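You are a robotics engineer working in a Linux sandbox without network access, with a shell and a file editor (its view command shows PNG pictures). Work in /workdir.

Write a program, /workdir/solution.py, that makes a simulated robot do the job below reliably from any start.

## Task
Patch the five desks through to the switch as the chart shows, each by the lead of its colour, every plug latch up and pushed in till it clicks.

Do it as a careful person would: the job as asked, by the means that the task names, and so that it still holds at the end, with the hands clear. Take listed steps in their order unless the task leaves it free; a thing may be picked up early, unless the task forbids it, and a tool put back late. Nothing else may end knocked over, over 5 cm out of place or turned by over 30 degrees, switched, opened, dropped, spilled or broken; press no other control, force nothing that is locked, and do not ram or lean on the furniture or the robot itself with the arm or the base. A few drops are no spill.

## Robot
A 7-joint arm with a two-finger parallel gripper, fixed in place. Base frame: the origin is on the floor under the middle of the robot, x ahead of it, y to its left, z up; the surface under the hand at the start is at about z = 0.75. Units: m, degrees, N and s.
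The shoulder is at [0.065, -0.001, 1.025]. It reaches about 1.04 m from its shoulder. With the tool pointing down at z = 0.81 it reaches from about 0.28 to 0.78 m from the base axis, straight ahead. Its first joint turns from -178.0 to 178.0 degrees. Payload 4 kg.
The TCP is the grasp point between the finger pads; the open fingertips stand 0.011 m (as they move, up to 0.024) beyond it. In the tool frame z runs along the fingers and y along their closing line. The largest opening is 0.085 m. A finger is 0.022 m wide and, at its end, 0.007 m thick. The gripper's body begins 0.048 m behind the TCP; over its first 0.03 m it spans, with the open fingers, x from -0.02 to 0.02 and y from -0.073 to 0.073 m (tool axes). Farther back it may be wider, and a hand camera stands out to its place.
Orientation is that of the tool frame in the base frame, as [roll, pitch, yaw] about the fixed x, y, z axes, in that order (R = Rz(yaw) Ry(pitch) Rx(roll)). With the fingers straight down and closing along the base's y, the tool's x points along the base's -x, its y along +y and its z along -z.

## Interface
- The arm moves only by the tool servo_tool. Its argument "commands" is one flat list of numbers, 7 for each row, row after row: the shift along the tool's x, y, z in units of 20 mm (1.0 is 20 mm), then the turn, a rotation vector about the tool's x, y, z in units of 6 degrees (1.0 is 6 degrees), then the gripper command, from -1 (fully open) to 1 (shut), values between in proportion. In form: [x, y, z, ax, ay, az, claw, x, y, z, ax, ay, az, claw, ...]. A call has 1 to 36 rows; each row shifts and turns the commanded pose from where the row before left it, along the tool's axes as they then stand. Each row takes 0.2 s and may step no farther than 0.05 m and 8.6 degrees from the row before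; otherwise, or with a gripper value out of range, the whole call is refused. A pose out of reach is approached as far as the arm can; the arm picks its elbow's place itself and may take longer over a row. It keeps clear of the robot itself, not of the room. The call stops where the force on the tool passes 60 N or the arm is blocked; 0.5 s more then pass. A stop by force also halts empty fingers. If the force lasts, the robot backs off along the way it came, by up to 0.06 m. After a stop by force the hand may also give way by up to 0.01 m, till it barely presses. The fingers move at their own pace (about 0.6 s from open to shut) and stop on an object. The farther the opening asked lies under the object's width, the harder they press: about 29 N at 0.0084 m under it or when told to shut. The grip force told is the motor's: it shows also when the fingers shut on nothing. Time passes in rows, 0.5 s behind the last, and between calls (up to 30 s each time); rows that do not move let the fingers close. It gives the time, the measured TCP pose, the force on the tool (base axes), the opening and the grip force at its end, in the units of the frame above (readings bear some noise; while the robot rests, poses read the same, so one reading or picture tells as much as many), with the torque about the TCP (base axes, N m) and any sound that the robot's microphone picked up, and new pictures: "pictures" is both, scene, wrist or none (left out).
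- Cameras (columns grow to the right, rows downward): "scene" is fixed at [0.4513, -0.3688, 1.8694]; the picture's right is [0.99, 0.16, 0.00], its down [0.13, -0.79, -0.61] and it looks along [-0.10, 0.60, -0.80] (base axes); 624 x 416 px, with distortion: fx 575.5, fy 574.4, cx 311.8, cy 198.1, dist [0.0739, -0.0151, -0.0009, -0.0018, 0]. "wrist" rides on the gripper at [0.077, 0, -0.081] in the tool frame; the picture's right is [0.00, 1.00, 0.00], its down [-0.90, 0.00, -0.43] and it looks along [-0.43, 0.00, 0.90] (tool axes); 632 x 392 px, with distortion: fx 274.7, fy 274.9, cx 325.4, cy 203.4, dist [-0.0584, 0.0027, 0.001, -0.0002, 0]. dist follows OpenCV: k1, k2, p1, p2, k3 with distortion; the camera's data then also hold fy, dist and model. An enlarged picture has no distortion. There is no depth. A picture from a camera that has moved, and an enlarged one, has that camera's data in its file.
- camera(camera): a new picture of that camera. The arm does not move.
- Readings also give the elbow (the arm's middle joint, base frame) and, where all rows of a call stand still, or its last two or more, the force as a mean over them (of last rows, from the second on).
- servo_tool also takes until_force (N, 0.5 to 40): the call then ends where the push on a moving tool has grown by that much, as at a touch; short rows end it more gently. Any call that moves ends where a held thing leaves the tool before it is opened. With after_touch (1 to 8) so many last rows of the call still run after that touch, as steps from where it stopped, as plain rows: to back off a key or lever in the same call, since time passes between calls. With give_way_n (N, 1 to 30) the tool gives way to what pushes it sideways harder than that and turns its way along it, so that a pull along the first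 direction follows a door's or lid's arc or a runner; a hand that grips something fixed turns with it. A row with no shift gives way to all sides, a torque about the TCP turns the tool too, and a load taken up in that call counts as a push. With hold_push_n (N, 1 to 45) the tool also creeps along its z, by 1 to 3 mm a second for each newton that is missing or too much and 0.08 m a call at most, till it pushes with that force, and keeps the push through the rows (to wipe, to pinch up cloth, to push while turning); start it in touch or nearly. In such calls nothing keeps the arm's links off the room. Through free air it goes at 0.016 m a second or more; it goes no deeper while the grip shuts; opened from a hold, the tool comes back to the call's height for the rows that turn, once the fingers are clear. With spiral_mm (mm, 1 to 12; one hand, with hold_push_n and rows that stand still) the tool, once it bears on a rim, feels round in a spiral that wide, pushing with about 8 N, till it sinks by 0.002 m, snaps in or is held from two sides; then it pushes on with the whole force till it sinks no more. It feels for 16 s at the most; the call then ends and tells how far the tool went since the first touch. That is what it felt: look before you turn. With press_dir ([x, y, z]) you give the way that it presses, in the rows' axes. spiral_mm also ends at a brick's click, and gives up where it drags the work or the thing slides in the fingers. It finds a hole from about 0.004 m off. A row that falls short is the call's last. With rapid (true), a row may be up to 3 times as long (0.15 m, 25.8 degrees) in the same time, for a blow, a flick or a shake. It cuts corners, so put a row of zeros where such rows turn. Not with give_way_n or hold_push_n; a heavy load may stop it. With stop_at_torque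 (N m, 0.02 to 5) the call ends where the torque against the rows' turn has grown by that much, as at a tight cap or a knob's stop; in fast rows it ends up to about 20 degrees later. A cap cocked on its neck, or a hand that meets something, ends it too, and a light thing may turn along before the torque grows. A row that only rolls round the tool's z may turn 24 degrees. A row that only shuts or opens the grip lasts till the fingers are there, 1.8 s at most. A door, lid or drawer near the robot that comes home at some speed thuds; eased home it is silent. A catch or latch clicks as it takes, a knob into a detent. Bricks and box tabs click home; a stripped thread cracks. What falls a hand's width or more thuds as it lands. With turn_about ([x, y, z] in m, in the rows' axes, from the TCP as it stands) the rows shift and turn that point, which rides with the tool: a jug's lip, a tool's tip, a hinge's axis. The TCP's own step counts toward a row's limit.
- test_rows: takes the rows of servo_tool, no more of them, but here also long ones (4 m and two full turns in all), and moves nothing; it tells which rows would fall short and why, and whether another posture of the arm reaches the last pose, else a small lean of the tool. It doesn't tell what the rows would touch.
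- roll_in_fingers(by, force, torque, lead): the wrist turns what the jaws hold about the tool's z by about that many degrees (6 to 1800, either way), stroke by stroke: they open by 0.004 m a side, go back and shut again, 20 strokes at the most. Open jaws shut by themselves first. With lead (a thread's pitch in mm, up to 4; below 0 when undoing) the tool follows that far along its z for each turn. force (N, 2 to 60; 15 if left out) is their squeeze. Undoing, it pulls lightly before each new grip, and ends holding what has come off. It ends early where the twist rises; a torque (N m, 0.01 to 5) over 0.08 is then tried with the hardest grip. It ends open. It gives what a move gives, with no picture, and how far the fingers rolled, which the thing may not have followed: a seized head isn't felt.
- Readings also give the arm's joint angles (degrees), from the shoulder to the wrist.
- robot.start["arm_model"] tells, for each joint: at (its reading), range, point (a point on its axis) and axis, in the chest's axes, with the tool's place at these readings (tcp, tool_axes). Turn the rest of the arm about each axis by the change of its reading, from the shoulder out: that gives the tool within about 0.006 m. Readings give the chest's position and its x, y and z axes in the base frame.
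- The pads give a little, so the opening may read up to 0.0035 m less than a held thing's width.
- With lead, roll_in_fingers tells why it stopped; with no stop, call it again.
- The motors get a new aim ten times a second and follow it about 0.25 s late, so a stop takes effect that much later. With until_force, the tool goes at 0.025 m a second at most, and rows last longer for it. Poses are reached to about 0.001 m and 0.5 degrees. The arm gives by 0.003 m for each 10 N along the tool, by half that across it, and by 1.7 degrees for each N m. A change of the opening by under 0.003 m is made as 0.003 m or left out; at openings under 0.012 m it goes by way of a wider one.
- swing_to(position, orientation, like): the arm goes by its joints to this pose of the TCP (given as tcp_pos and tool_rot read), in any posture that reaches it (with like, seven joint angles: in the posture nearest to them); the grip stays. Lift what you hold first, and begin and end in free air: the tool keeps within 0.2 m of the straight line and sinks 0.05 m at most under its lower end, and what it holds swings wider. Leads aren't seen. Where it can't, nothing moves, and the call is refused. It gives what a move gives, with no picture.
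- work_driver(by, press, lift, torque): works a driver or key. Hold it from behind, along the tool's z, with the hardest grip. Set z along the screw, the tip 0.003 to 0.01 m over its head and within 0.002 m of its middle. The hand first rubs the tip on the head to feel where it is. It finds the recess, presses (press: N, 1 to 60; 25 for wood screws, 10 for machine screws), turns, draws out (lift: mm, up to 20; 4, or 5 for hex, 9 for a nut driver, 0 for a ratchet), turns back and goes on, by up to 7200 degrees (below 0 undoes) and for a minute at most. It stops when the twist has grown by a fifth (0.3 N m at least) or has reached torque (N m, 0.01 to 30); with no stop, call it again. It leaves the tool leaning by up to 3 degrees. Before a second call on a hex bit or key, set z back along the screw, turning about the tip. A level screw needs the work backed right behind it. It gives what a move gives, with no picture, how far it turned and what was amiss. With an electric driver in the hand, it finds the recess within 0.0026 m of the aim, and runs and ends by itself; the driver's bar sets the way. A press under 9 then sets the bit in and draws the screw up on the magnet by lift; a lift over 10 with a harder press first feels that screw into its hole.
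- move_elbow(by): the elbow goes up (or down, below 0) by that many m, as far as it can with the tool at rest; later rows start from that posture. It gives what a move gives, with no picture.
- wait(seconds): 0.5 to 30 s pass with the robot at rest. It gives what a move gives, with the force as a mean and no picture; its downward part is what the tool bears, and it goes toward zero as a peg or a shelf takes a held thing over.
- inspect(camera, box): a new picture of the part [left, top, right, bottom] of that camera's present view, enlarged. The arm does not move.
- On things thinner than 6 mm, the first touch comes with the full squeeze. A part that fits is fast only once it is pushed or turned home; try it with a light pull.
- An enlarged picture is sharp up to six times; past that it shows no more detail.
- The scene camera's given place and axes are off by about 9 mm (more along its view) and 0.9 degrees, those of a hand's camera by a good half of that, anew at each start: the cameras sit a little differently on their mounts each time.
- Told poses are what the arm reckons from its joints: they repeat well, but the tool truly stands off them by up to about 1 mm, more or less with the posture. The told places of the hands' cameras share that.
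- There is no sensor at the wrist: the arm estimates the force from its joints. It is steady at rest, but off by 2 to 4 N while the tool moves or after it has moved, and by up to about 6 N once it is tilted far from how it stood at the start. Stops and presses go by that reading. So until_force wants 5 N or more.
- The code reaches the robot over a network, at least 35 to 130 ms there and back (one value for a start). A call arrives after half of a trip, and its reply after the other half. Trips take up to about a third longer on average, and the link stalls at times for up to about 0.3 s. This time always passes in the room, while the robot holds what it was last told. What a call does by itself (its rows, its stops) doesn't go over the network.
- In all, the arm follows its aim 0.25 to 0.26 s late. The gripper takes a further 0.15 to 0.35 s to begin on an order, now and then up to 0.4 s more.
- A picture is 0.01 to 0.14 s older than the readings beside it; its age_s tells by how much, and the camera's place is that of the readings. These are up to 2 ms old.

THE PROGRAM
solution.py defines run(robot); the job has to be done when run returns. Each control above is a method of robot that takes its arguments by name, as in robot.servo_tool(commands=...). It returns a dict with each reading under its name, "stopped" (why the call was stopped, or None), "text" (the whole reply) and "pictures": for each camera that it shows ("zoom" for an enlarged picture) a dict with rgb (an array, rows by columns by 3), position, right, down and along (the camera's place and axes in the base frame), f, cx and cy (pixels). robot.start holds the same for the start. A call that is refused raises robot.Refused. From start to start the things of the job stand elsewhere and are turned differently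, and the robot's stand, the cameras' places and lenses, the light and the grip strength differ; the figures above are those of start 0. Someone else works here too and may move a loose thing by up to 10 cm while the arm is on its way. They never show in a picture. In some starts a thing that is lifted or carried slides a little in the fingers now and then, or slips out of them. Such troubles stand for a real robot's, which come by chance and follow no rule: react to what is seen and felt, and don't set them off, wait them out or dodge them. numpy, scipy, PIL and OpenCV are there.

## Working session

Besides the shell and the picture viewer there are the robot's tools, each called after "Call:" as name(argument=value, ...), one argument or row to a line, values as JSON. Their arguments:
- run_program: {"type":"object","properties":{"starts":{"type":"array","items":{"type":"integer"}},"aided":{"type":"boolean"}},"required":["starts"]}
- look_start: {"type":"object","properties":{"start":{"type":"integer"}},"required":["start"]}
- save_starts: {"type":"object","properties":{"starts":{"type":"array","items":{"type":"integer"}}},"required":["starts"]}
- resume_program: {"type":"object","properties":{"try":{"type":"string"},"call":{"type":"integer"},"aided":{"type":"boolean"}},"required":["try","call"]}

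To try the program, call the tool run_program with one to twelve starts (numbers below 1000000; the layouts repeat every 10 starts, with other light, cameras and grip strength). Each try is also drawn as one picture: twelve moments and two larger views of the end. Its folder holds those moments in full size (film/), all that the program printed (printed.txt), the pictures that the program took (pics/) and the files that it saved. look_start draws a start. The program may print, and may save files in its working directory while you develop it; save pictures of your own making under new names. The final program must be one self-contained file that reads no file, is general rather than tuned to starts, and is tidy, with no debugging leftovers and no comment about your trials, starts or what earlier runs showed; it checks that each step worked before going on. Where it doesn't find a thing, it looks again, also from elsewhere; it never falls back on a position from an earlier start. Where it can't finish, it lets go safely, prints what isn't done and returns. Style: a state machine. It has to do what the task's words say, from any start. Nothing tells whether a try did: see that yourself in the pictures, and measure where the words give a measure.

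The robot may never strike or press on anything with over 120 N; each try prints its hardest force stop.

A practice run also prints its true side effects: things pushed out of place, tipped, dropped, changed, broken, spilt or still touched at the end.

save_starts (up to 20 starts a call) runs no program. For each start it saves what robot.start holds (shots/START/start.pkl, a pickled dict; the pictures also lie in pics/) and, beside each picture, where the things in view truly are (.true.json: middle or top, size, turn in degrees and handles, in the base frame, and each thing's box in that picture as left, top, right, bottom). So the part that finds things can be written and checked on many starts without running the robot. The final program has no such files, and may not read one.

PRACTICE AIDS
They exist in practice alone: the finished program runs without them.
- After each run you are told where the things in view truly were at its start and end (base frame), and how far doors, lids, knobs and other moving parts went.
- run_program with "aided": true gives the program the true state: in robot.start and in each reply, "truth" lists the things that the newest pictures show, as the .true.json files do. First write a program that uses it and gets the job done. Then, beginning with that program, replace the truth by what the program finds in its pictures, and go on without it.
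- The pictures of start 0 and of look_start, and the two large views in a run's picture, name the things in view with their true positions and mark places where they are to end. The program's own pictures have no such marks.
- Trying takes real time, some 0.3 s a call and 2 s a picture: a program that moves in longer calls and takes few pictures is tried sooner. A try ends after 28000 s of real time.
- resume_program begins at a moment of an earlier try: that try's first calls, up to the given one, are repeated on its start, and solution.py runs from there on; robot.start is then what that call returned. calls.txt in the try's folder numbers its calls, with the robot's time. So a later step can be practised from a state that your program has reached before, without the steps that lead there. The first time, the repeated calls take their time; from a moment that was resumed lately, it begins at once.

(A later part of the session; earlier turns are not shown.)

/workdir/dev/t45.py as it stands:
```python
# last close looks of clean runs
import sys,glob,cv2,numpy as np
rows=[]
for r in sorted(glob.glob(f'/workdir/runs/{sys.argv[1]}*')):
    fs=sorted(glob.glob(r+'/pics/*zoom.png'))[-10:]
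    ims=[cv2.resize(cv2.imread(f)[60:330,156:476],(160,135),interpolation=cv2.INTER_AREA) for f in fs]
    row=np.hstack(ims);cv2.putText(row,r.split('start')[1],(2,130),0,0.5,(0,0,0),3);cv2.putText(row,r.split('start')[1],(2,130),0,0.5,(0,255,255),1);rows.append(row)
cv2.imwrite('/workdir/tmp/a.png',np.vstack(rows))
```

Call:
run_program(
  starts=[5530,6641,7752,8863,9974,1185,2296,3307,4418,5529,6631,7746],
)

```text
start 5530: the program ran to its end; ended at 1212 s after 461 calls; force stops 0; side effects: none; picture: runs/039_start5530/film.png
truly, at the start (base frame, m): yellow patch lead middle [0.587, 0.305, 0.753]; yellow plug middle [0.453, 0.385, 0.756], turned 62.0 degrees; yellow plug middle [0.472, 0.422, 0.756], turned 62.0 degrees; blue patch lead middle [0.447, 0.111, 0.753]; blue plug middle [0.34, 0.232, 0.756], turned 34.0 degrees; blue plug middle [0.375, 0.255, 0.756], turned 34.0 degrees; red patch lead middle [0.26, 0.569, 0.753]; red plug middle [0.363, 0.444, 0.756], turned -133.0 degrees; red plug middle [0.392, 0.475, 0.756], turned -133.0 degrees; green patch lead middle [0.116, 0.514, 0.753]; green plug middle [0.257, 0.434, 0.756], turned -112.0 degrees; green plug middle [0.272, 0.473, 0.756], turned -112.0 degrees; orange patch lead middle [0.147, 0.363, 0.752]; orange plug middle [0.287, 0.282, 0.756], turned -113.0 degrees; orange plug middle [0.303, 0.321, 0.756], turned -113.0 degrees
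truly, at the end (base frame, m): yellow patch lead middle [0.318, 0.41, 0.763]; yellow plug middle [0.298, 0.622, 0.78], turned -44.0 degrees; yellow plug middle [0.537, 0.383, 0.78], turned -46.0 degrees; blue patch lead middle [0.311, 0.4, 0.764]; blue plug middle [0.325, 0.595, 0.78], turned -44.0 degrees; blue plug middle [0.51, 0.41, 0.78], turned -45.0 degrees; red patch lead middle [0.376, 0.354, 0.764]; red plug middle [0.591, 0.329, 0.78], turned -46.0 degrees; red plug middle [0.352, 0.568, 0.78], turned -44.0 degrees; green patch lead middle [0.368, 0.343, 0.763]; green plug middle [0.564, 0.356, 0.78], turned -46.0 degrees; green plug middle [0.379, 0.541, 0.78], turned -44.0 degrees; orange patch lead middle [0.439, 0.283, 0.761]; orange plug middle [0.644, 0.275, 0.78], turned -46.0 degrees; orange plug middle [0.432, 0.487, 0.78], turned -44.0 degrees

start 6641: the program ran to its end; ended at 1160 s after 424 calls; force stops 0; side effects: none; picture: runs/039_start6641/film.png
truly, at the start (base frame, m): yellow patch lead middle [0.483, 0.253, 0.754]; yellow plug middle [0.414, 0.399, 0.756], turned 16.0 degrees; yellow plug middle [0.454, 0.41, 0.756], turned 16.0 degrees; blue patch lead middle [0.61, 0.191, 0.753]; blue plug middle [0.484, 0.293, 0.756], turned 44.0 degrees; blue plug middle [0.514, 0.322, 0.756], turned 44.0 degrees; red patch lead middle [0.318, 0.61, 0.754]; red plug middle [0.416, 0.478, 0.756], turned -143.0 degrees; red plug middle [0.44, 0.51, 0.756], turned -135.0 degrees; green patch lead middle [0.246, 0.644, 0.754]; green plug middle [0.28, 0.49, 0.756], turned -155.0 degrees; green plug middle [0.347, 0.511, 0.756], turned -141.0 degrees; orange patch lead middle [0.226, 0.466, 0.753]; orange plug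 middle [0.292, 0.318, 0.756], turned -149.0 degrees; orange plug middle [0.327, 0.34, 0.756], turned -148.0 degrees
truly, at the end (base frame, m): yellow patch lead middle [0.356, 0.441, 0.76]; yellow plug middle [0.333, 0.657, 0.78], turned -44.0 degrees; yellow plug middle [0.572, 0.419, 0.78], turned -47.0 degrees; blue patch lead middle [0.348, 0.435, 0.764]; blue plug middle [0.36, 0.63, 0.78], turned -44.0 degrees; blue plug middle [0.545, 0.445, 0.78], turned -45.0 degrees; red patch lead middle [0.413, 0.445, 0.766]; red plug middle [0.626, 0.365, 0.78], turned -46.0 degrees; red plug middle [0.387, 0.603, 0.78], turned -44.0 degrees; green patch lead middle [0.391, 0.444, 0.761]; green plug middle [0.599, 0.391, 0.78], turned -45.0 degrees; green plug middle [0.414, 0.577, 0.78], turned -45.0 degrees; orange patch lead middle [0.473, 0.319, 0.764]; orange plug middle [0.68, 0.311, 0.78], turned -45.0 degrees; orange plug middle [0.468, 0.523, 0.78], turned -45.0 degrees

start 7752: the program ran to its end; ended at 1303 s after 482 calls; force stops 0; side effects: none; picture: runs/039_start7752/film.png
truly, at the start (base frame, m): yellow patch lead middle [0.67, 0.162, 0.754]; yellow plug middle [0.581, 0.294, 0.756], turned 24.0 degrees; yellow plug middle [0.604, 0.31, 0.756], turned 33.0 degrees; blue patch lead middle [0.578, 0.153, 0.754]; blue plug middle [0.431, 0.199, 0.756], turned 56.0 degrees; blue plug middle [0.437, 0.244, 0.756], turned 63.0 degrees; red patch lead middle [0.224, 0.513, 0.755]; red plug middle [0.362, 0.427, 0.756], turned -112.0 degrees; red plug middle [0.378, 0.467, 0.757], turned -115.0 degrees; green patch lead middle [0.252, 0.547, 0.753]; green plug middle [0.269, 0.382, 0.756], turned -164.0 degrees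; green plug middle [0.337, 0.407, 0.758], turned -161.0 degrees; orange patch lead middle [0.163, 0.35, 0.752]; orange plug middle [0.294, 0.256, 0.756], turned -118.0 degrees; orange plug middle [0.314, 0.293, 0.756], turned -118.0 degrees
truly, at the end (base frame, m): yellow patch lead middle [0.364, 0.368, 0.765]; yellow plug middle [0.333, 0.586, 0.78], turned -44.0 degrees; yellow plug middle [0.572, 0.348, 0.78], turned -46.0 degrees; blue patch lead middle [0.351, 0.361, 0.764]; blue plug middle [0.36, 0.56, 0.78], turned -45.0 degrees; blue plug middle [0.545, 0.374, 0.78], turned -46.0 degrees; red patch lead middle [0.41, 0.321, 0.763]; red plug middle [0.626, 0.294, 0.78], turned -46.0 degrees; red plug middle [0.387, 0.532, 0.78], turned -43.0 degrees; green patch lead middle [0.413, 0.32, 0.763]; green plug middle [0.414, 0.506, 0.78], turned -44.0 degrees; green plug middle [0.599, 0.321, 0.78], turned -46.0 degrees; orange patch lead middle [0.475, 0.249, 0.766]; orange plug middle [0.68, 0.24, 0.78], turned -46.0 degrees; orange plug middle [0.468, 0.452, 0.78], turned -44.0 degrees

start 8863: the program ran to its end; ended at 1270 s after 471 calls; force stops 0; side effects: none; picture: runs/039_start8863/film.png
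truly, at the start (base frame, m): yellow patch lead middle [0.553, 0.195, 0.753]; yellow plug middle [0.417, 0.283, 0.756], turned 50.0 degrees; yellow plug middle [0.444, 0.315, 0.756], turned 50.0 degrees; blue patch lead middle [0.434, 0.209, 0.753]; blue plug middle [0.294, 0.295, 0.756], turned 80.0 degrees; red patch lead middle [0.166, 0.67, 0.753]; red plug middle [0.233, 0.539, 0.756], turned -169.0 degrees; red plug middle [0.274, 0.547, 0.756], turned -169.0 degrees; green patch lead middle [0.168, 0.513, 0.753]; green plug middle [0.263, 0.382, 0.756], turned -137.0 degrees; green plug middle [0.293, 0.411, 0.756], turned -137.0 degrees; orange patch lead middle [0.067, 0.356, 0.749]; orange plug middle [0.214, 0.291, 0.756], turned -107.0 degrees; orange plug middle [0.226, 0.331, 0.756], turned -107.0 degrees
truly, at the end (base frame, m): yellow patch lead middle [0.252, 0.407, 0.763]; yellow plug middle [0.227, 0.622, 0.78], turned -45.0 degrees; yellow plug middle [0.466, 0.383, 0.78], turned -46.0 degrees; blue patch lead middle [0.234, 0.408, 0.764]; blue plug middle [0.254, 0.595, 0.78], turned -44.0 degrees; blue plug middle [0.439, 0.41, 0.78], turned -45.0 degrees; red patch lead middle [0.314, 0.343, 0.764]; red plug middle [0.52, 0.329, 0.78], turned -46.0 degrees; red plug middle [0.281, 0.567, 0.78], turned -43.0 degrees; green patch lead middle [0.297, 0.346, 0.762]; green plug middle [0.493, 0.356, 0.78], turned -46.0 degrees; green plug middle [0.308, 0.541, 0.78], turned -44.0 degrees; orange patch lead middle [0.369, 0.283, 0.761]; orange plug middle [0.574, 0.275, 0.78], turned -46.0 degrees; orange plug middle [0.362, 0.487, 0.78], turned -44.0 degrees

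start 9974: the program ran to its end; ended at 1467 s after 535 calls; force stops 0; side effects: none; picture: runs/039_start9974/film.png
truly, at the start (base frame, m): yellow patch lead middle [0.635, 0.203, 0.753]; yellow plug middle [0.49, 0.276, 0.756], turned 56.0 degrees; yellow plug middle [0.514, 0.311, 0.756], turned 56.0 degrees; blue patch lead middle [0.571, 0.059, 0.753]; blue plug middle [0.461, 0.178, 0.756], turned 35.0 degrees; blue plug middle [0.495, 0.202, 0.756], turned 35.0 degrees; red patch lead middle [0.252, 0.555, 0.753]; red plug middle [0.362, 0.436, 0.756], turned -130.0 degrees; red plug middle [0.389, 0.468, 0.756], turned -130.0 degrees; green patch lead middle [0.301, 0.451, 0.753]; green plug middle [0.39, 0.334, 0.756], turned -159.0 degrees; green plug middle [0.429, 0.349, 0.756], turned -159.0 degrees; orange patch lead middle [0.232, 0.377, 0.753]; orange plug middle [0.34, 0.257, 0.756], turned -130.0 degrees; orange plug middle [0.367, 0.289, 0.756], turned -130.0 degrees
truly, at the end (base frame, m): yellow patch lead middle [0.358, 0.373, 0.763]; yellow plug middle [0.333, 0.587, 0.78], turned -45.0 degrees; yellow plug middle [0.572, 0.348, 0.78], turned -46.0 degrees; blue patch lead middle [0.347, 0.364, 0.763]; blue plug middle [0.36, 0.56, 0.78], turned -45.0 degrees; blue plug middle [0.546, 0.374, 0.78], turned -45.0 degrees; red patch lead middle [0.411, 0.319, 0.763]; red plug middle [0.626, 0.294, 0.78], turned -47.0 degrees; red plug middle [0.387, 0.533, 0.78], turned -44.0 degrees; green patch lead middle [0.418, 0.301, 0.761]; green plug middle [0.599, 0.321, 0.78], turned -46.0 degrees; green plug middle [0.414, 0.506, 0.78], turned -44.0 degrees; orange patch lead middle [0.471, 0.248, 0.764];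 orange plug middle [0.68, 0.24, 0.78], turned -45.0 degrees; orange plug middle [0.468, 0.452, 0.78], turned -45.0 degrees

start 1185: the program ran to its end; ended at 1357 s after 496 calls; force stops 0; side effects: none; picture: runs/039_start1185/film.png
truly, at the start (base frame, m): yellow patch lead middle [0.603, -0.126, 0.753]; yellow plug middle [0.546, 0.02, 0.756], turned 24.0 degrees; yellow plug middle [0.584, 0.037, 0.756], turned 24.0 degrees; blue patch lead middle [0.37, -0.124, 0.752]; blue plug middle [0.434, 0.024, 0.756], turned -31.0 degrees; blue plug middle [0.47, 0.003, 0.756], turned -31.0 degrees; red patch lead middle [0.632, 0.365, 0.753]; red plug middle [0.608, 0.21, 0.756], turned 169.0 degrees; red plug middle [0.649, 0.202, 0.756], turned 169.0 degrees; green patch lead middle [0.475, 0.395, 0.754]; green plug middle [0.472, 0.235, 0.756], turned -175.0 degrees; green plug middle [0.499, 0.234, 0.756], turned -178.0 degrees; orange patch lead middle [0.427, 0.279, 0.753]; orange plug middle [0.399, 0.116, 0.756], turned 177.0 degrees; orange plug middle [0.441, 0.122, 0.756], turned 176.0 degrees
truly, at the end (base frame, m): yellow patch lead middle [0.515, 0.167, 0.765]; yellow plug middle [0.65, 0.329, 0.78], turned -89.0 degrees; yellow plug middle [0.65, -0.008, 0.78], turned -90.0 degrees; blue patch lead middle [0.505, 0.16, 0.761]; blue plug middle [0.65, 0.291, 0.78], turned -89.0 degrees; blue plug middle [0.65, 0.03, 0.78], turned -91.0 degrees; red patch lead middle [0.517, 0.082, 0.762]; red plug middle [0.65, -0.085, 0.78], turned -91.0 degrees; red plug middle [0.65, 0.253, 0.78], turned -89.0 degrees; green patch lead middle [0.504, 0.084, 0.764]; green plug middle [0.65, -0.046, 0.78], turned -91.0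 degrees; green plug middle [0.65, 0.215, 0.78], turned -89.0 degrees; orange patch lead middle [0.509, -0.009, 0.764]; orange plug middle [0.651, -0.161, 0.78], turned -90.0 degrees; orange plug middle [0.65, 0.139, 0.78], turned -90.0 degrees

start 2296: the program ran to its end; ended at 1179 s after 449 calls; force stops 0; side effects: none; picture: runs/039_start2296/film.png
truly, at the start (base frame, m): yellow patch lead middle [0.563, 0.216, 0.753]; yellow plug middle [0.451, 0.333, 0.756], turned 36.0 degrees; yellow plug middle [0.485, 0.358, 0.756], turned 36.0 degrees; blue patch lead middle [0.427, 0.118, 0.753]; blue plug middle [0.285, 0.196, 0.756], turned 54.0 degrees; blue plug middle [0.31, 0.23, 0.756], turned 54.0 degrees; red patch lead middle [0.245, 0.482, 0.753]; red plug middle [0.376, 0.382, 0.756], turned -108.0 degrees; red plug middle [0.389, 0.422, 0.756], turned -108.0 degrees; green patch lead middle [0.097, 0.541, 0.754]; green plug middle [0.158, 0.399, 0.756], turned -136.0 degrees; green plug middle [0.225, 0.428, 0.756], turned -137.0 degrees; orange patch lead middle [0.151, 0.429, 0.753]; orange plug middle [0.258, 0.309, 0.756], turned -128.0 degrees; orange plug middle [0.286, 0.34, 0.756], turned -132.0 degrees
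truly, at the end (base frame, m): yellow patch lead middle [0.284, 0.374, 0.763]; yellow plug middle [0.263, 0.587, 0.78], turned -45.0 degrees; yellow plug middle [0.501, 0.348, 0.78], turned -47.0 degrees; blue patch lead middle [0.279, 0.361, 0.764]; blue plug middle [0.289, 0.56, 0.78], turned -45.0 degrees; blue plug middle [0.475, 0.374, 0.78], turned -45.0 degrees; red patch lead middle [0.348, 0.31, 0.763]; red plug middle [0.556, 0.294, 0.78], turned -45.0 degrees; red plug middle [0.317, 0.532, 0.78], turned -44.0 degrees; green patch lead middle [0.342, 0.301, 0.764]; green plug middle [0.529, 0.32, 0.78], turned -45.0 degrees; green plug middle [0.343, 0.506, 0.78], turned -44.0 degrees; orange patch lead middle [0.391, 0.272, 0.764]; orange plug middle [0.609, 0.24, 0.78], turned -45.0 degrees; orange plug middle [0.397, 0.452, 0.78], turned -46.0 degrees

start 3307: the program ran to its end; ended at 1374 s after 518 calls; force stops 0; side effects: none; picture: runs/039_start3307/film.png
truly, at the start (base frame, m): yellow patch lead middle [0.537, 0.365, 0.753]; yellow plug middle [0.403, 0.443, 0.756], turned 65.0 degrees; yellow plug middle [0.421, 0.481, 0.756], turned 65.0 degrees; blue patch lead middle [0.356, 0.221, 0.753]; blue plug middle [0.247, 0.341, 0.756], turned 35.0 degrees; blue plug middle [0.282, 0.365, 0.756], turned 35.0 degrees; red patch lead middle [0.162, 0.746, 0.753]; red plug middle [0.233, 0.607, 0.756], turned -156.0 degrees; red plug middle [0.272, 0.624, 0.756], turned -156.0 degrees; green patch lead middle [0.148, 0.579, 0.753]; green plug middle [0.229, 0.439, 0.756], turned -142.0 degrees; green plug middle [0.262, 0.465, 0.756], turned -142.0 degrees; orange patch lead middle [0.001, 0.623, 0.753]; orange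 plug middle [0.082, 0.483, 0.756], turned -143.0 degrees; orange plug middle [0.115, 0.509, 0.756], turned -143.0 degrees
truly, at the end (base frame, m): yellow patch lead middle [0.206, 0.526, 0.764]; yellow plug middle [0.192, 0.728, 0.78], turned -44.0 degrees; yellow plug middle [0.431, 0.489, 0.78], turned -45.0 degrees; blue patch lead middle [0.204, 0.507, 0.764]; blue plug middle [0.219, 0.701, 0.78], turned -44.0 degrees; blue plug middle [0.404, 0.516, 0.78], turned -45.0 degrees; red patch lead middle [0.274, 0.46, 0.761]; red plug middle [0.484, 0.435, 0.78], turned -46.0 degrees; red plug middle [0.246, 0.674, 0.78], turned -45.0 degrees; green patch lead middle [0.26, 0.452, 0.761]; green plug middle [0.457, 0.462, 0.78], turned -46.0 degrees; green plug middle [0.273, 0.647, 0.78], turned -44.0 degrees; orange patch lead middle [0.332, 0.389, 0.765]; orange plug middle [0.538, 0.382, 0.78], turned -45.0 degrees

start 4418: the program ran to its end; ended at 1353 s after 500 calls; force stops 0; side effects: none; picture: runs/039_start4418/film.png
truly, at the start (base frame, m): yellow patch lead middle [0.625, 0.266, 0.753]; yellow plug middle [0.486, 0.336, 0.756], turned 67.0 degrees; yellow plug middle [0.503, 0.375, 0.756], turned 67.0 degrees; blue patch lead middle [0.41, 0.187, 0.753]; blue plug middle [0.309, 0.313, 0.756], turned 31.0 degrees; blue plug middle [0.345, 0.335, 0.756], turned 31.0 degrees; red patch lead middle [0.239, 0.582, 0.754]; red plug middle [0.365, 0.48, 0.756], turned -122.0 degrees; red plug middle [0.385, 0.515, 0.756], turned -123.0 degrees; green patch lead middle [0.227, 0.583, 0.755]; green plug middle [0.261, 0.43, 0.756], turned -151.0 degrees; green plug middle [0.307, 0.438, 0.756], turned -159.0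 degrees; orange patch lead middle [0.095, 0.501, 0.753]; orange plug middle [0.188, 0.37, 0.756], turned -137.0 degrees; orange plug middle [0.219, 0.398, 0.756], turned -137.0 degrees
truly, at the end (base frame, m): yellow patch lead middle [0.284, 0.444, 0.766]; yellow plug middle [0.263, 0.657, 0.78], turned -44.0 degrees; yellow plug middle [0.502, 0.418, 0.78], turned -46.0 degrees; blue patch lead middle [0.278, 0.433, 0.766]; blue plug middle [0.29, 0.63, 0.78], turned -44.0 degrees; blue plug middle [0.475, 0.445, 0.78], turned -45.0 degrees; red patch lead middle [0.343, 0.386, 0.761]; red plug middle [0.555, 0.365, 0.78], turned -46.0 degrees; red plug middle [0.317, 0.603, 0.78], turned -44.0 degrees; green patch lead middle [0.343, 0.39, 0.77]; green plug middle [0.528, 0.392, 0.78], turned -47.0 degrees; green plug middle [0.343, 0.576, 0.78], turned -45.0 degrees; orange patch lead middle [0.401, 0.318, 0.767]; orange plug middle [0.609, 0.311, 0.78], turned -45.0 degrees; orange plug middle [0.397, 0.522, 0.78], turned -44.0 degrees

start 5529: the program ran to its end; ended at 1429 s after 523 calls; force stops 0; side effects: none; picture: runs/039_start5529/film.png
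truly, at the start (base frame, m): yellow patch lead middle [0.625, -0.08, 0.753]; yellow plug middle [0.57, 0.064, 0.756], turned 28.0 degrees; yellow plug middle [0.608, 0.084, 0.756], turned 28.0 degrees; blue patch lead middle [0.35, -0.108, 0.75]; blue plug middle [0.407, 0.044, 0.756], turned -28.0 degrees; blue plug middle [0.444, 0.024, 0.756], turned -28.0 degrees; red patch lead middle [0.64, 0.338, 0.753]; red plug middle [0.607, 0.187, 0.756], turned 161.0 degrees; red plug middle [0.647, 0.174, 0.756], turned 161.0 degrees; green patch lead middle [0.503, 0.298, 0.753]; green plug middle [0.499, 0.136, 0.756], turned -174.0 degrees; green plug middle [0.541, 0.141, 0.756], turned -174.0 degrees; orange patch lead middle [0.421, 0.335, 0.753]; orange plug middle [0.419, 0.174, 0.756], turned -173.0 degrees; orange plug middle [0.461, 0.179, 0.756], turned -173.0 degrees
truly, at the end (base frame, m): yellow patch lead middle [0.516, 0.168, 0.765]; yellow plug middle [0.65, 0.329, 0.78], turned -89.0 degrees; yellow plug middle [0.65, -0.008, 0.78], turned -90.0 degrees; blue patch lead middle [0.505, 0.16, 0.761]; blue plug middle [0.65, 0.291, 0.78], turned -89.0 degrees; blue plug middle [0.65, 0.03, 0.78], turned -91.0 degrees; red patch lead middle [0.517, 0.077, 0.763]; red plug middle [0.65, -0.085, 0.78], turned -91.0 degrees; red plug middle [0.65, 0.253, 0.78], turned -89.0 degrees; green patch lead middle [0.504, 0.084, 0.764]; green plug middle [0.65, -0.046, 0.78], turned -91.0 degrees; green plug middle [0.65, 0.215, 0.78], turned -89.0 degrees; orange patch lead middle [0.509, -0.008, 0.765]; orange plug middle [0.65, -0.161, 0.78], turned -90.0 degrees; orange plug middle [0.65, 0.139, 0.78], turned -89.0 degrees

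start 6631: the program ran to its end; ended at 1156 s after 431 calls; force stops 0; side effects: none; picture: runs/039_start6631/film.png
truly, at the start (base frame, m): yellow patch lead middle [0.483, 0.253, 0.754]; yellow plug middle [0.414, 0.399, 0.756], turned 16.0 degrees; yellow plug middle [0.454, 0.41, 0.756], turned 16.0 degrees; blue patch lead middle [0.61, 0.191, 0.753]; blue plug middle [0.484, 0.293, 0.756], turned 44.0 degrees; blue plug middle [0.514, 0.322, 0.756], turned 44.0 degrees; red patch lead middle [0.318, 0.61, 0.754]; red plug middle [0.416, 0.478, 0.756], turned -143.0 degrees; red plug middle [0.44, 0.51, 0.756], turned -135.0 degrees; green patch lead middle [0.246, 0.644, 0.754]; green plug middle [0.28, 0.49, 0.756], turned -155.0 degrees; green plug middle [0.347, 0.511, 0.756], turned -141.0 degrees; orange patch lead middle [0.226, 0.466, 0.753]; orange plug middle [0.292, 0.318, 0.756], turned -149.0 degrees; orange plug middle [0.327, 0.34, 0.756], turned -148.0 degrees
truly, at the end (base frame, m): yellow patch lead middle [0.356, 0.44, 0.76]; yellow plug middle [0.333, 0.657, 0.78], turned -44.0 degrees; yellow plug middle [0.572, 0.418, 0.78], turned -46.0 degrees; blue patch lead middle [0.348, 0.435, 0.764]; blue plug middle [0.36, 0.63, 0.78], turned -45.0 degrees; blue plug middle [0.545, 0.445, 0.78], turned -46.0 degrees; red patch lead middle [0.413, 0.445, 0.765]; red plug middle [0.626, 0.364, 0.78], turned -45.0 degrees; red plug middle [0.387, 0.603, 0.78], turned -44.0 degrees; green patch lead middle [0.39, 0.446, 0.762]; green plug middle [0.599, 0.391, 0.78], turned -45.0 degrees; green plug middle [0.414, 0.577, 0.78], turned -45.0 degrees; orange patch lead middle [0.473, 0.319, 0.764]; orange plug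 middle [0.68, 0.311, 0.78], turned -45.0 degrees; orange plug middle [0.468, 0.523, 0.78], turned -44.0 degrees

start 7746: the program ran to its end; ended at 1152 s after 438 calls; force stops 0; side effects: none; picture: runs/039_start7746/film.png
truly, at the start (base frame, m): yellow patch lead middle [0.563, 0.216, 0.753]; yellow plug middle [0.451, 0.333, 0.756], turned 36.0 degrees; yellow plug middle [0.485, 0.358, 0.756], turned 36.0 degrees; blue patch lead middle [0.427, 0.118, 0.753]; blue plug middle [0.285, 0.196, 0.756], turned 54.0 degrees; blue plug middle [0.31, 0.23, 0.756], turned 54.0 degrees; red patch lead middle [0.245, 0.482, 0.753]; red plug middle [0.376, 0.382, 0.756], turned -108.0 degrees; red plug middle [0.389, 0.422, 0.756], turned -108.0 degrees; green patch lead middle [0.097, 0.541, 0.754]; green plug middle [0.158, 0.399, 0.756], turned -136.0 degrees; green plug middle [0.225, 0.428, 0.756], turned -137.0 degrees; orange patch lead middle [0.151, 0.429, 0.753]; orange plug middle [0.258, 0.309, 0.756], turned -128.0 degrees; orange plug middle [0.286, 0.34, 0.756], turned -132.0 degrees; patch chart middle [0.594, 0.572, 0.883], turned -45.0 degrees
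truly, at the end (base frame, m): yellow patch lead middle [0.284, 0.374, 0.764]; yellow plug middle [0.263, 0.586, 0.78], turned -44.0 degrees; yellow plug middle [0.501, 0.348, 0.78], turned -46.0 degrees; blue patch lead middle [0.279, 0.361, 0.765]; blue plug middle [0.289, 0.56, 0.78], turned -45.0 degrees; blue plug middle [0.474, 0.375, 0.78], turned -46.0 degrees; red patch lead middle [0.348, 0.31, 0.763]; red plug middle [0.555, 0.294, 0.78], turned -45.0 degrees; red plug middle [0.317, 0.532, 0.78], turned -44.0 degrees; green patch lead middle [0.342, 0.301, 0.764]; green plug middle [0.529, 0.32, 0.78], turned -44.0 degrees; green plug middle [0.344, 0.506, 0.78], turned -44.0 degrees; orange patch lead middle [0.392, 0.272, 0.764]; orange plug middle [0.609, 0.24, 0.78], turned -45.0 degrees; orange plug middle [0.397, 0.452, 0.78], turned -45.0 degrees
```

```bash
cd /workdir && wc -c runs/039_*/printed.txt | tr '\n' ';'; cat runs/039_*/printed.txt | head; python3 dev/t45.py 039; ls -d runs/039_* | tr '\n' ' '; md5sum solution.py
```

```text
0 runs/039_start1185/printed.txt;0 runs/039_start2296/printed.txt;0 runs/039_start3307/printed.txt;0 runs/039_start4418/printed.txt;0 runs/039_start5529/printed.txt;0 runs/039_start5530/printed.txt;0 runs/039_start6631/printed.txt;0 runs/039_start6641/printed.txt;0 runs/039_start7746/printed.txt;0 runs/039_start7752/printed.txt;0 runs/039_start8863/printed.txt;0 runs/039_start9974/printed.txt;0 total;runs/039_start1185 runs/039_start2296 runs/039_start3307 runs/039_start4418 runs/039_start5529 runs/039_start5530 runs/039_start6631 runs/039_start6641 runs/039_start7746 runs/039_start7752 runs/039_start8863 runs/039_start9974 e808a58c5258171b2c8b14f367e468c4  solution.py
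```

View /workdir/tmp/a.png

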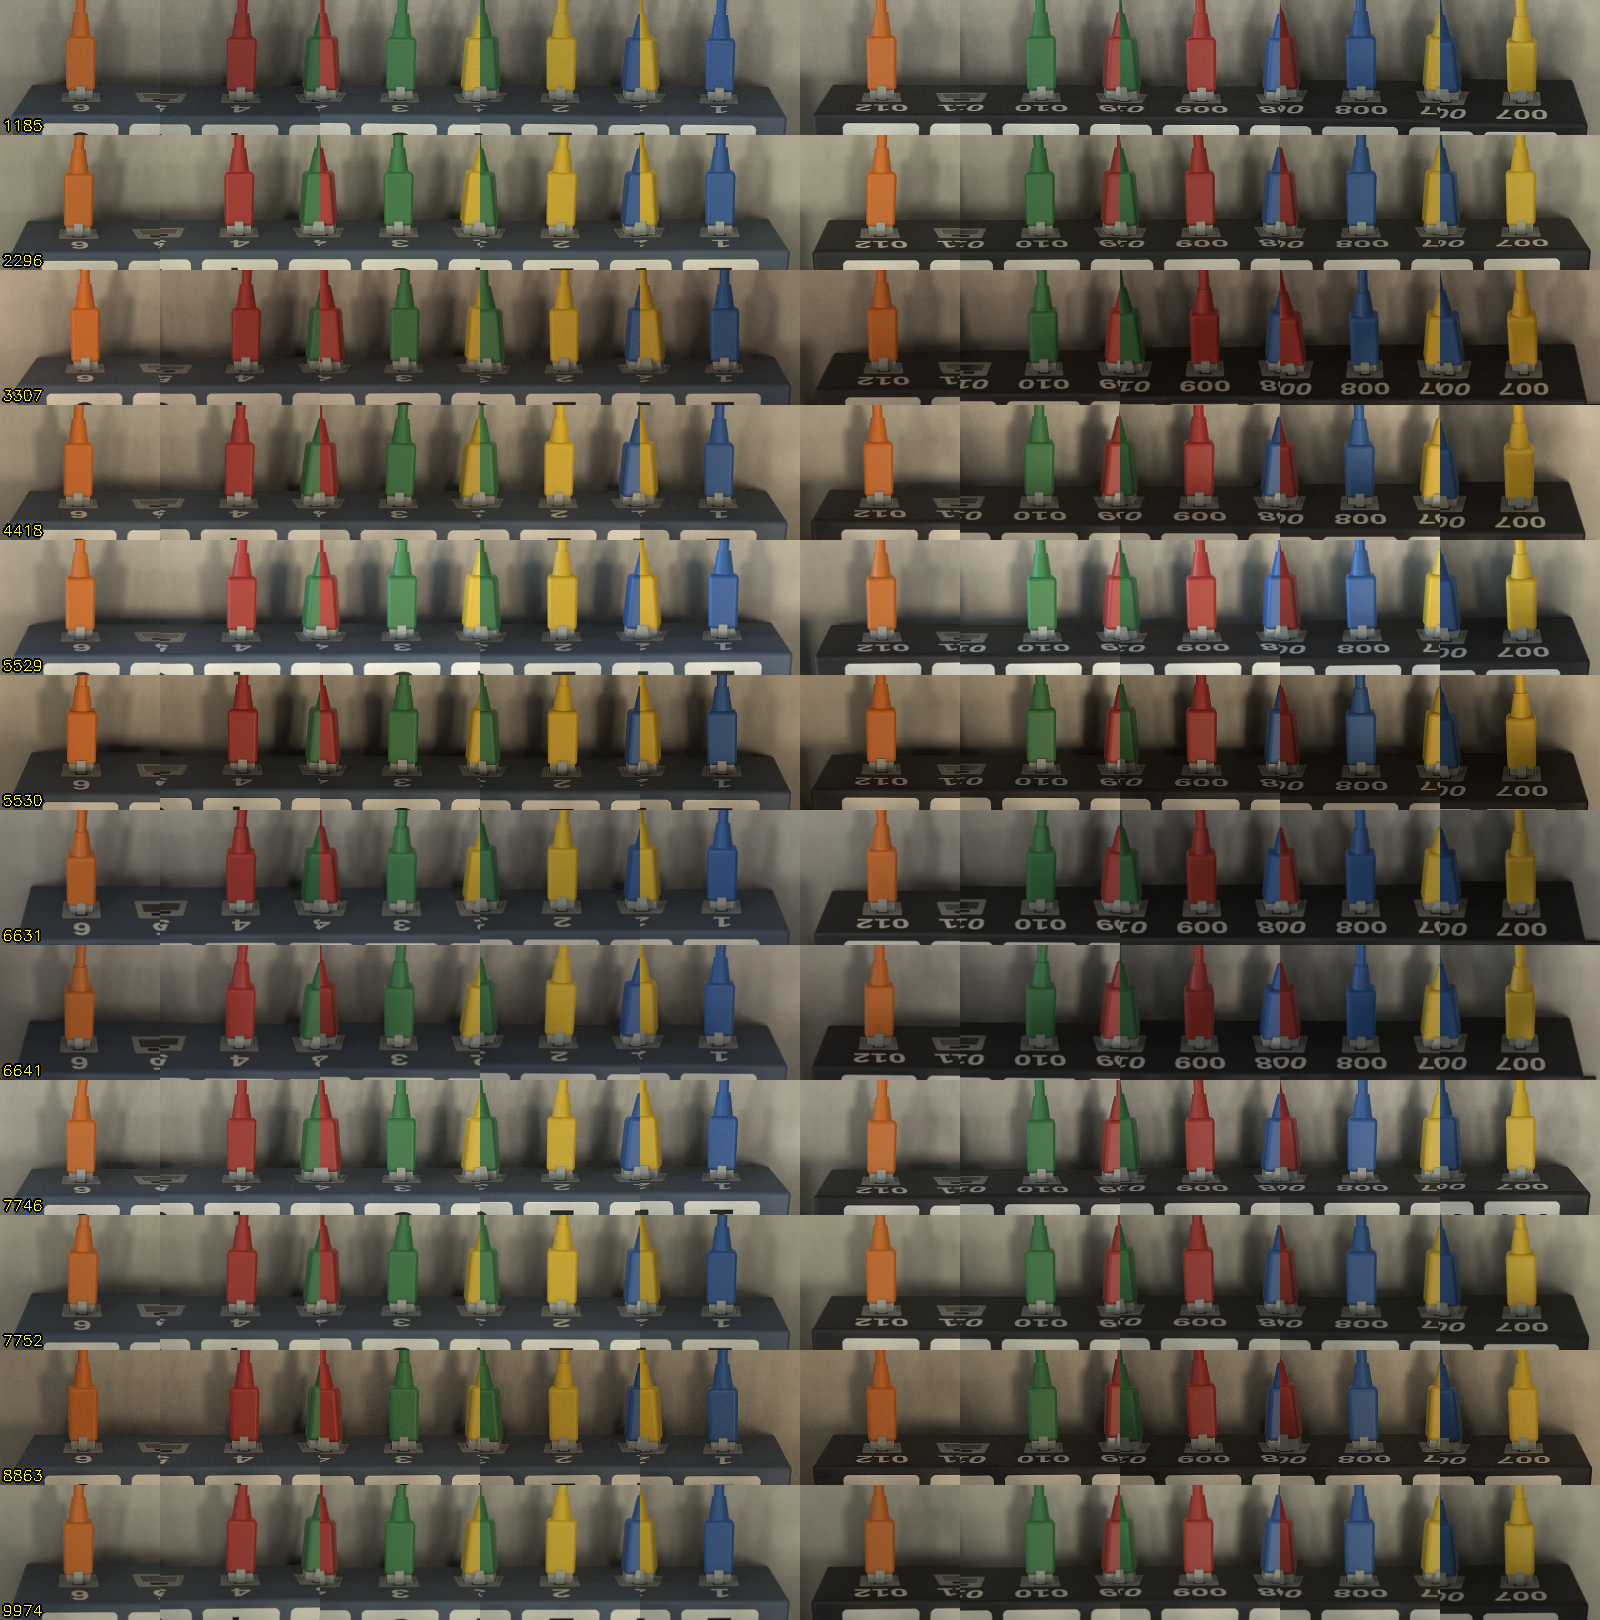

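View /workdir/runs/039_start3307/film.png

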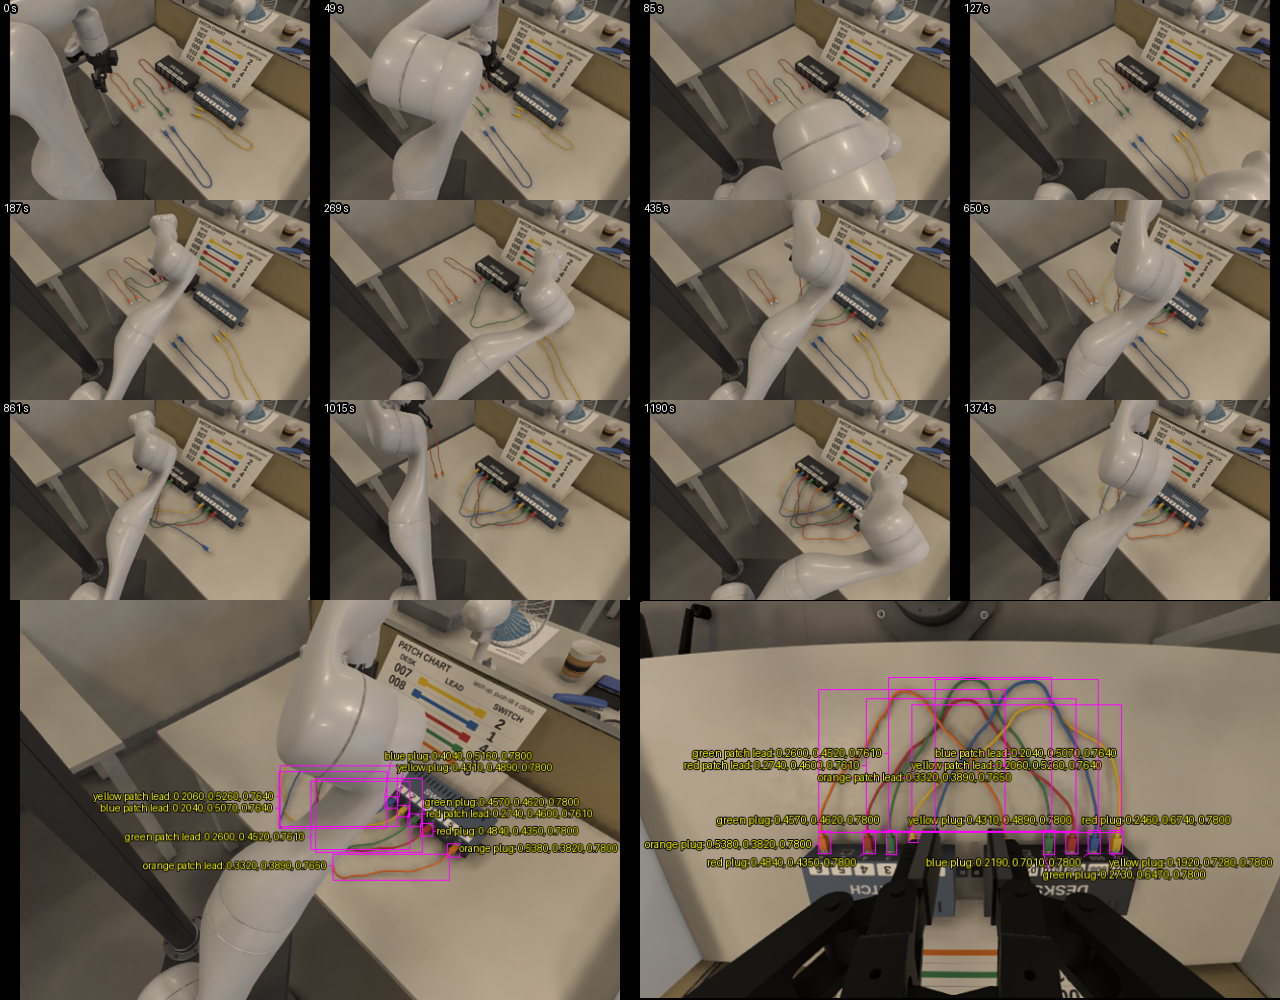

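```bash
cd /workdir && cmp solution.py runs/039_start3307/solution.py && echo same; grep -nE "^(import|from) " solution.py; grep -niE "truth|pickle|open\(|imwrite|imread|say\(|INFO|debug|trial|todo|sleep" solution.py; grep -n "print(" solution.py; awk 'length>120' solution.py | wc -l; sed -n 1,14p solution.py
```

```text
same
7:import math
8:from collections import Counter, defaultdict
9:from dataclasses import dataclass, field, replace
10:from enum import Enum, auto
11:from itertools import combinations, permutations, product, takewhile
13:import cv2
14:import numpy as np
15:from scipy import ndimage
16:from scipy.optimize import least_squares
17:from scipy.spatial.distance import cdist
18:from scipy.spatial.transform import Rotation
1495:            print("Not done: the boxes or the chart could not be made out.")
1498:                print("Not done:", socket.name)
1505:        print(f"{state.name} was given up: {trouble!r}")
0
"""Patch five desks through to a switch as the patch chart shows.

The wrist camera finds the two boxes, calibrates its own mount on their jacks and labels, and
reads the chart.  Then, plug by plug: look, grip from above, carry, measure plug and jack in one
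picture, push till the latch clicks, let go.  `Job` is the state machine.
"""
import math
from collections import Counter, defaultdict
from dataclasses import dataclass, field, replace
from enum import Enum, auto
from itertools import combinations, permutations, product, takewhile

import cv2
import numpy as np
```

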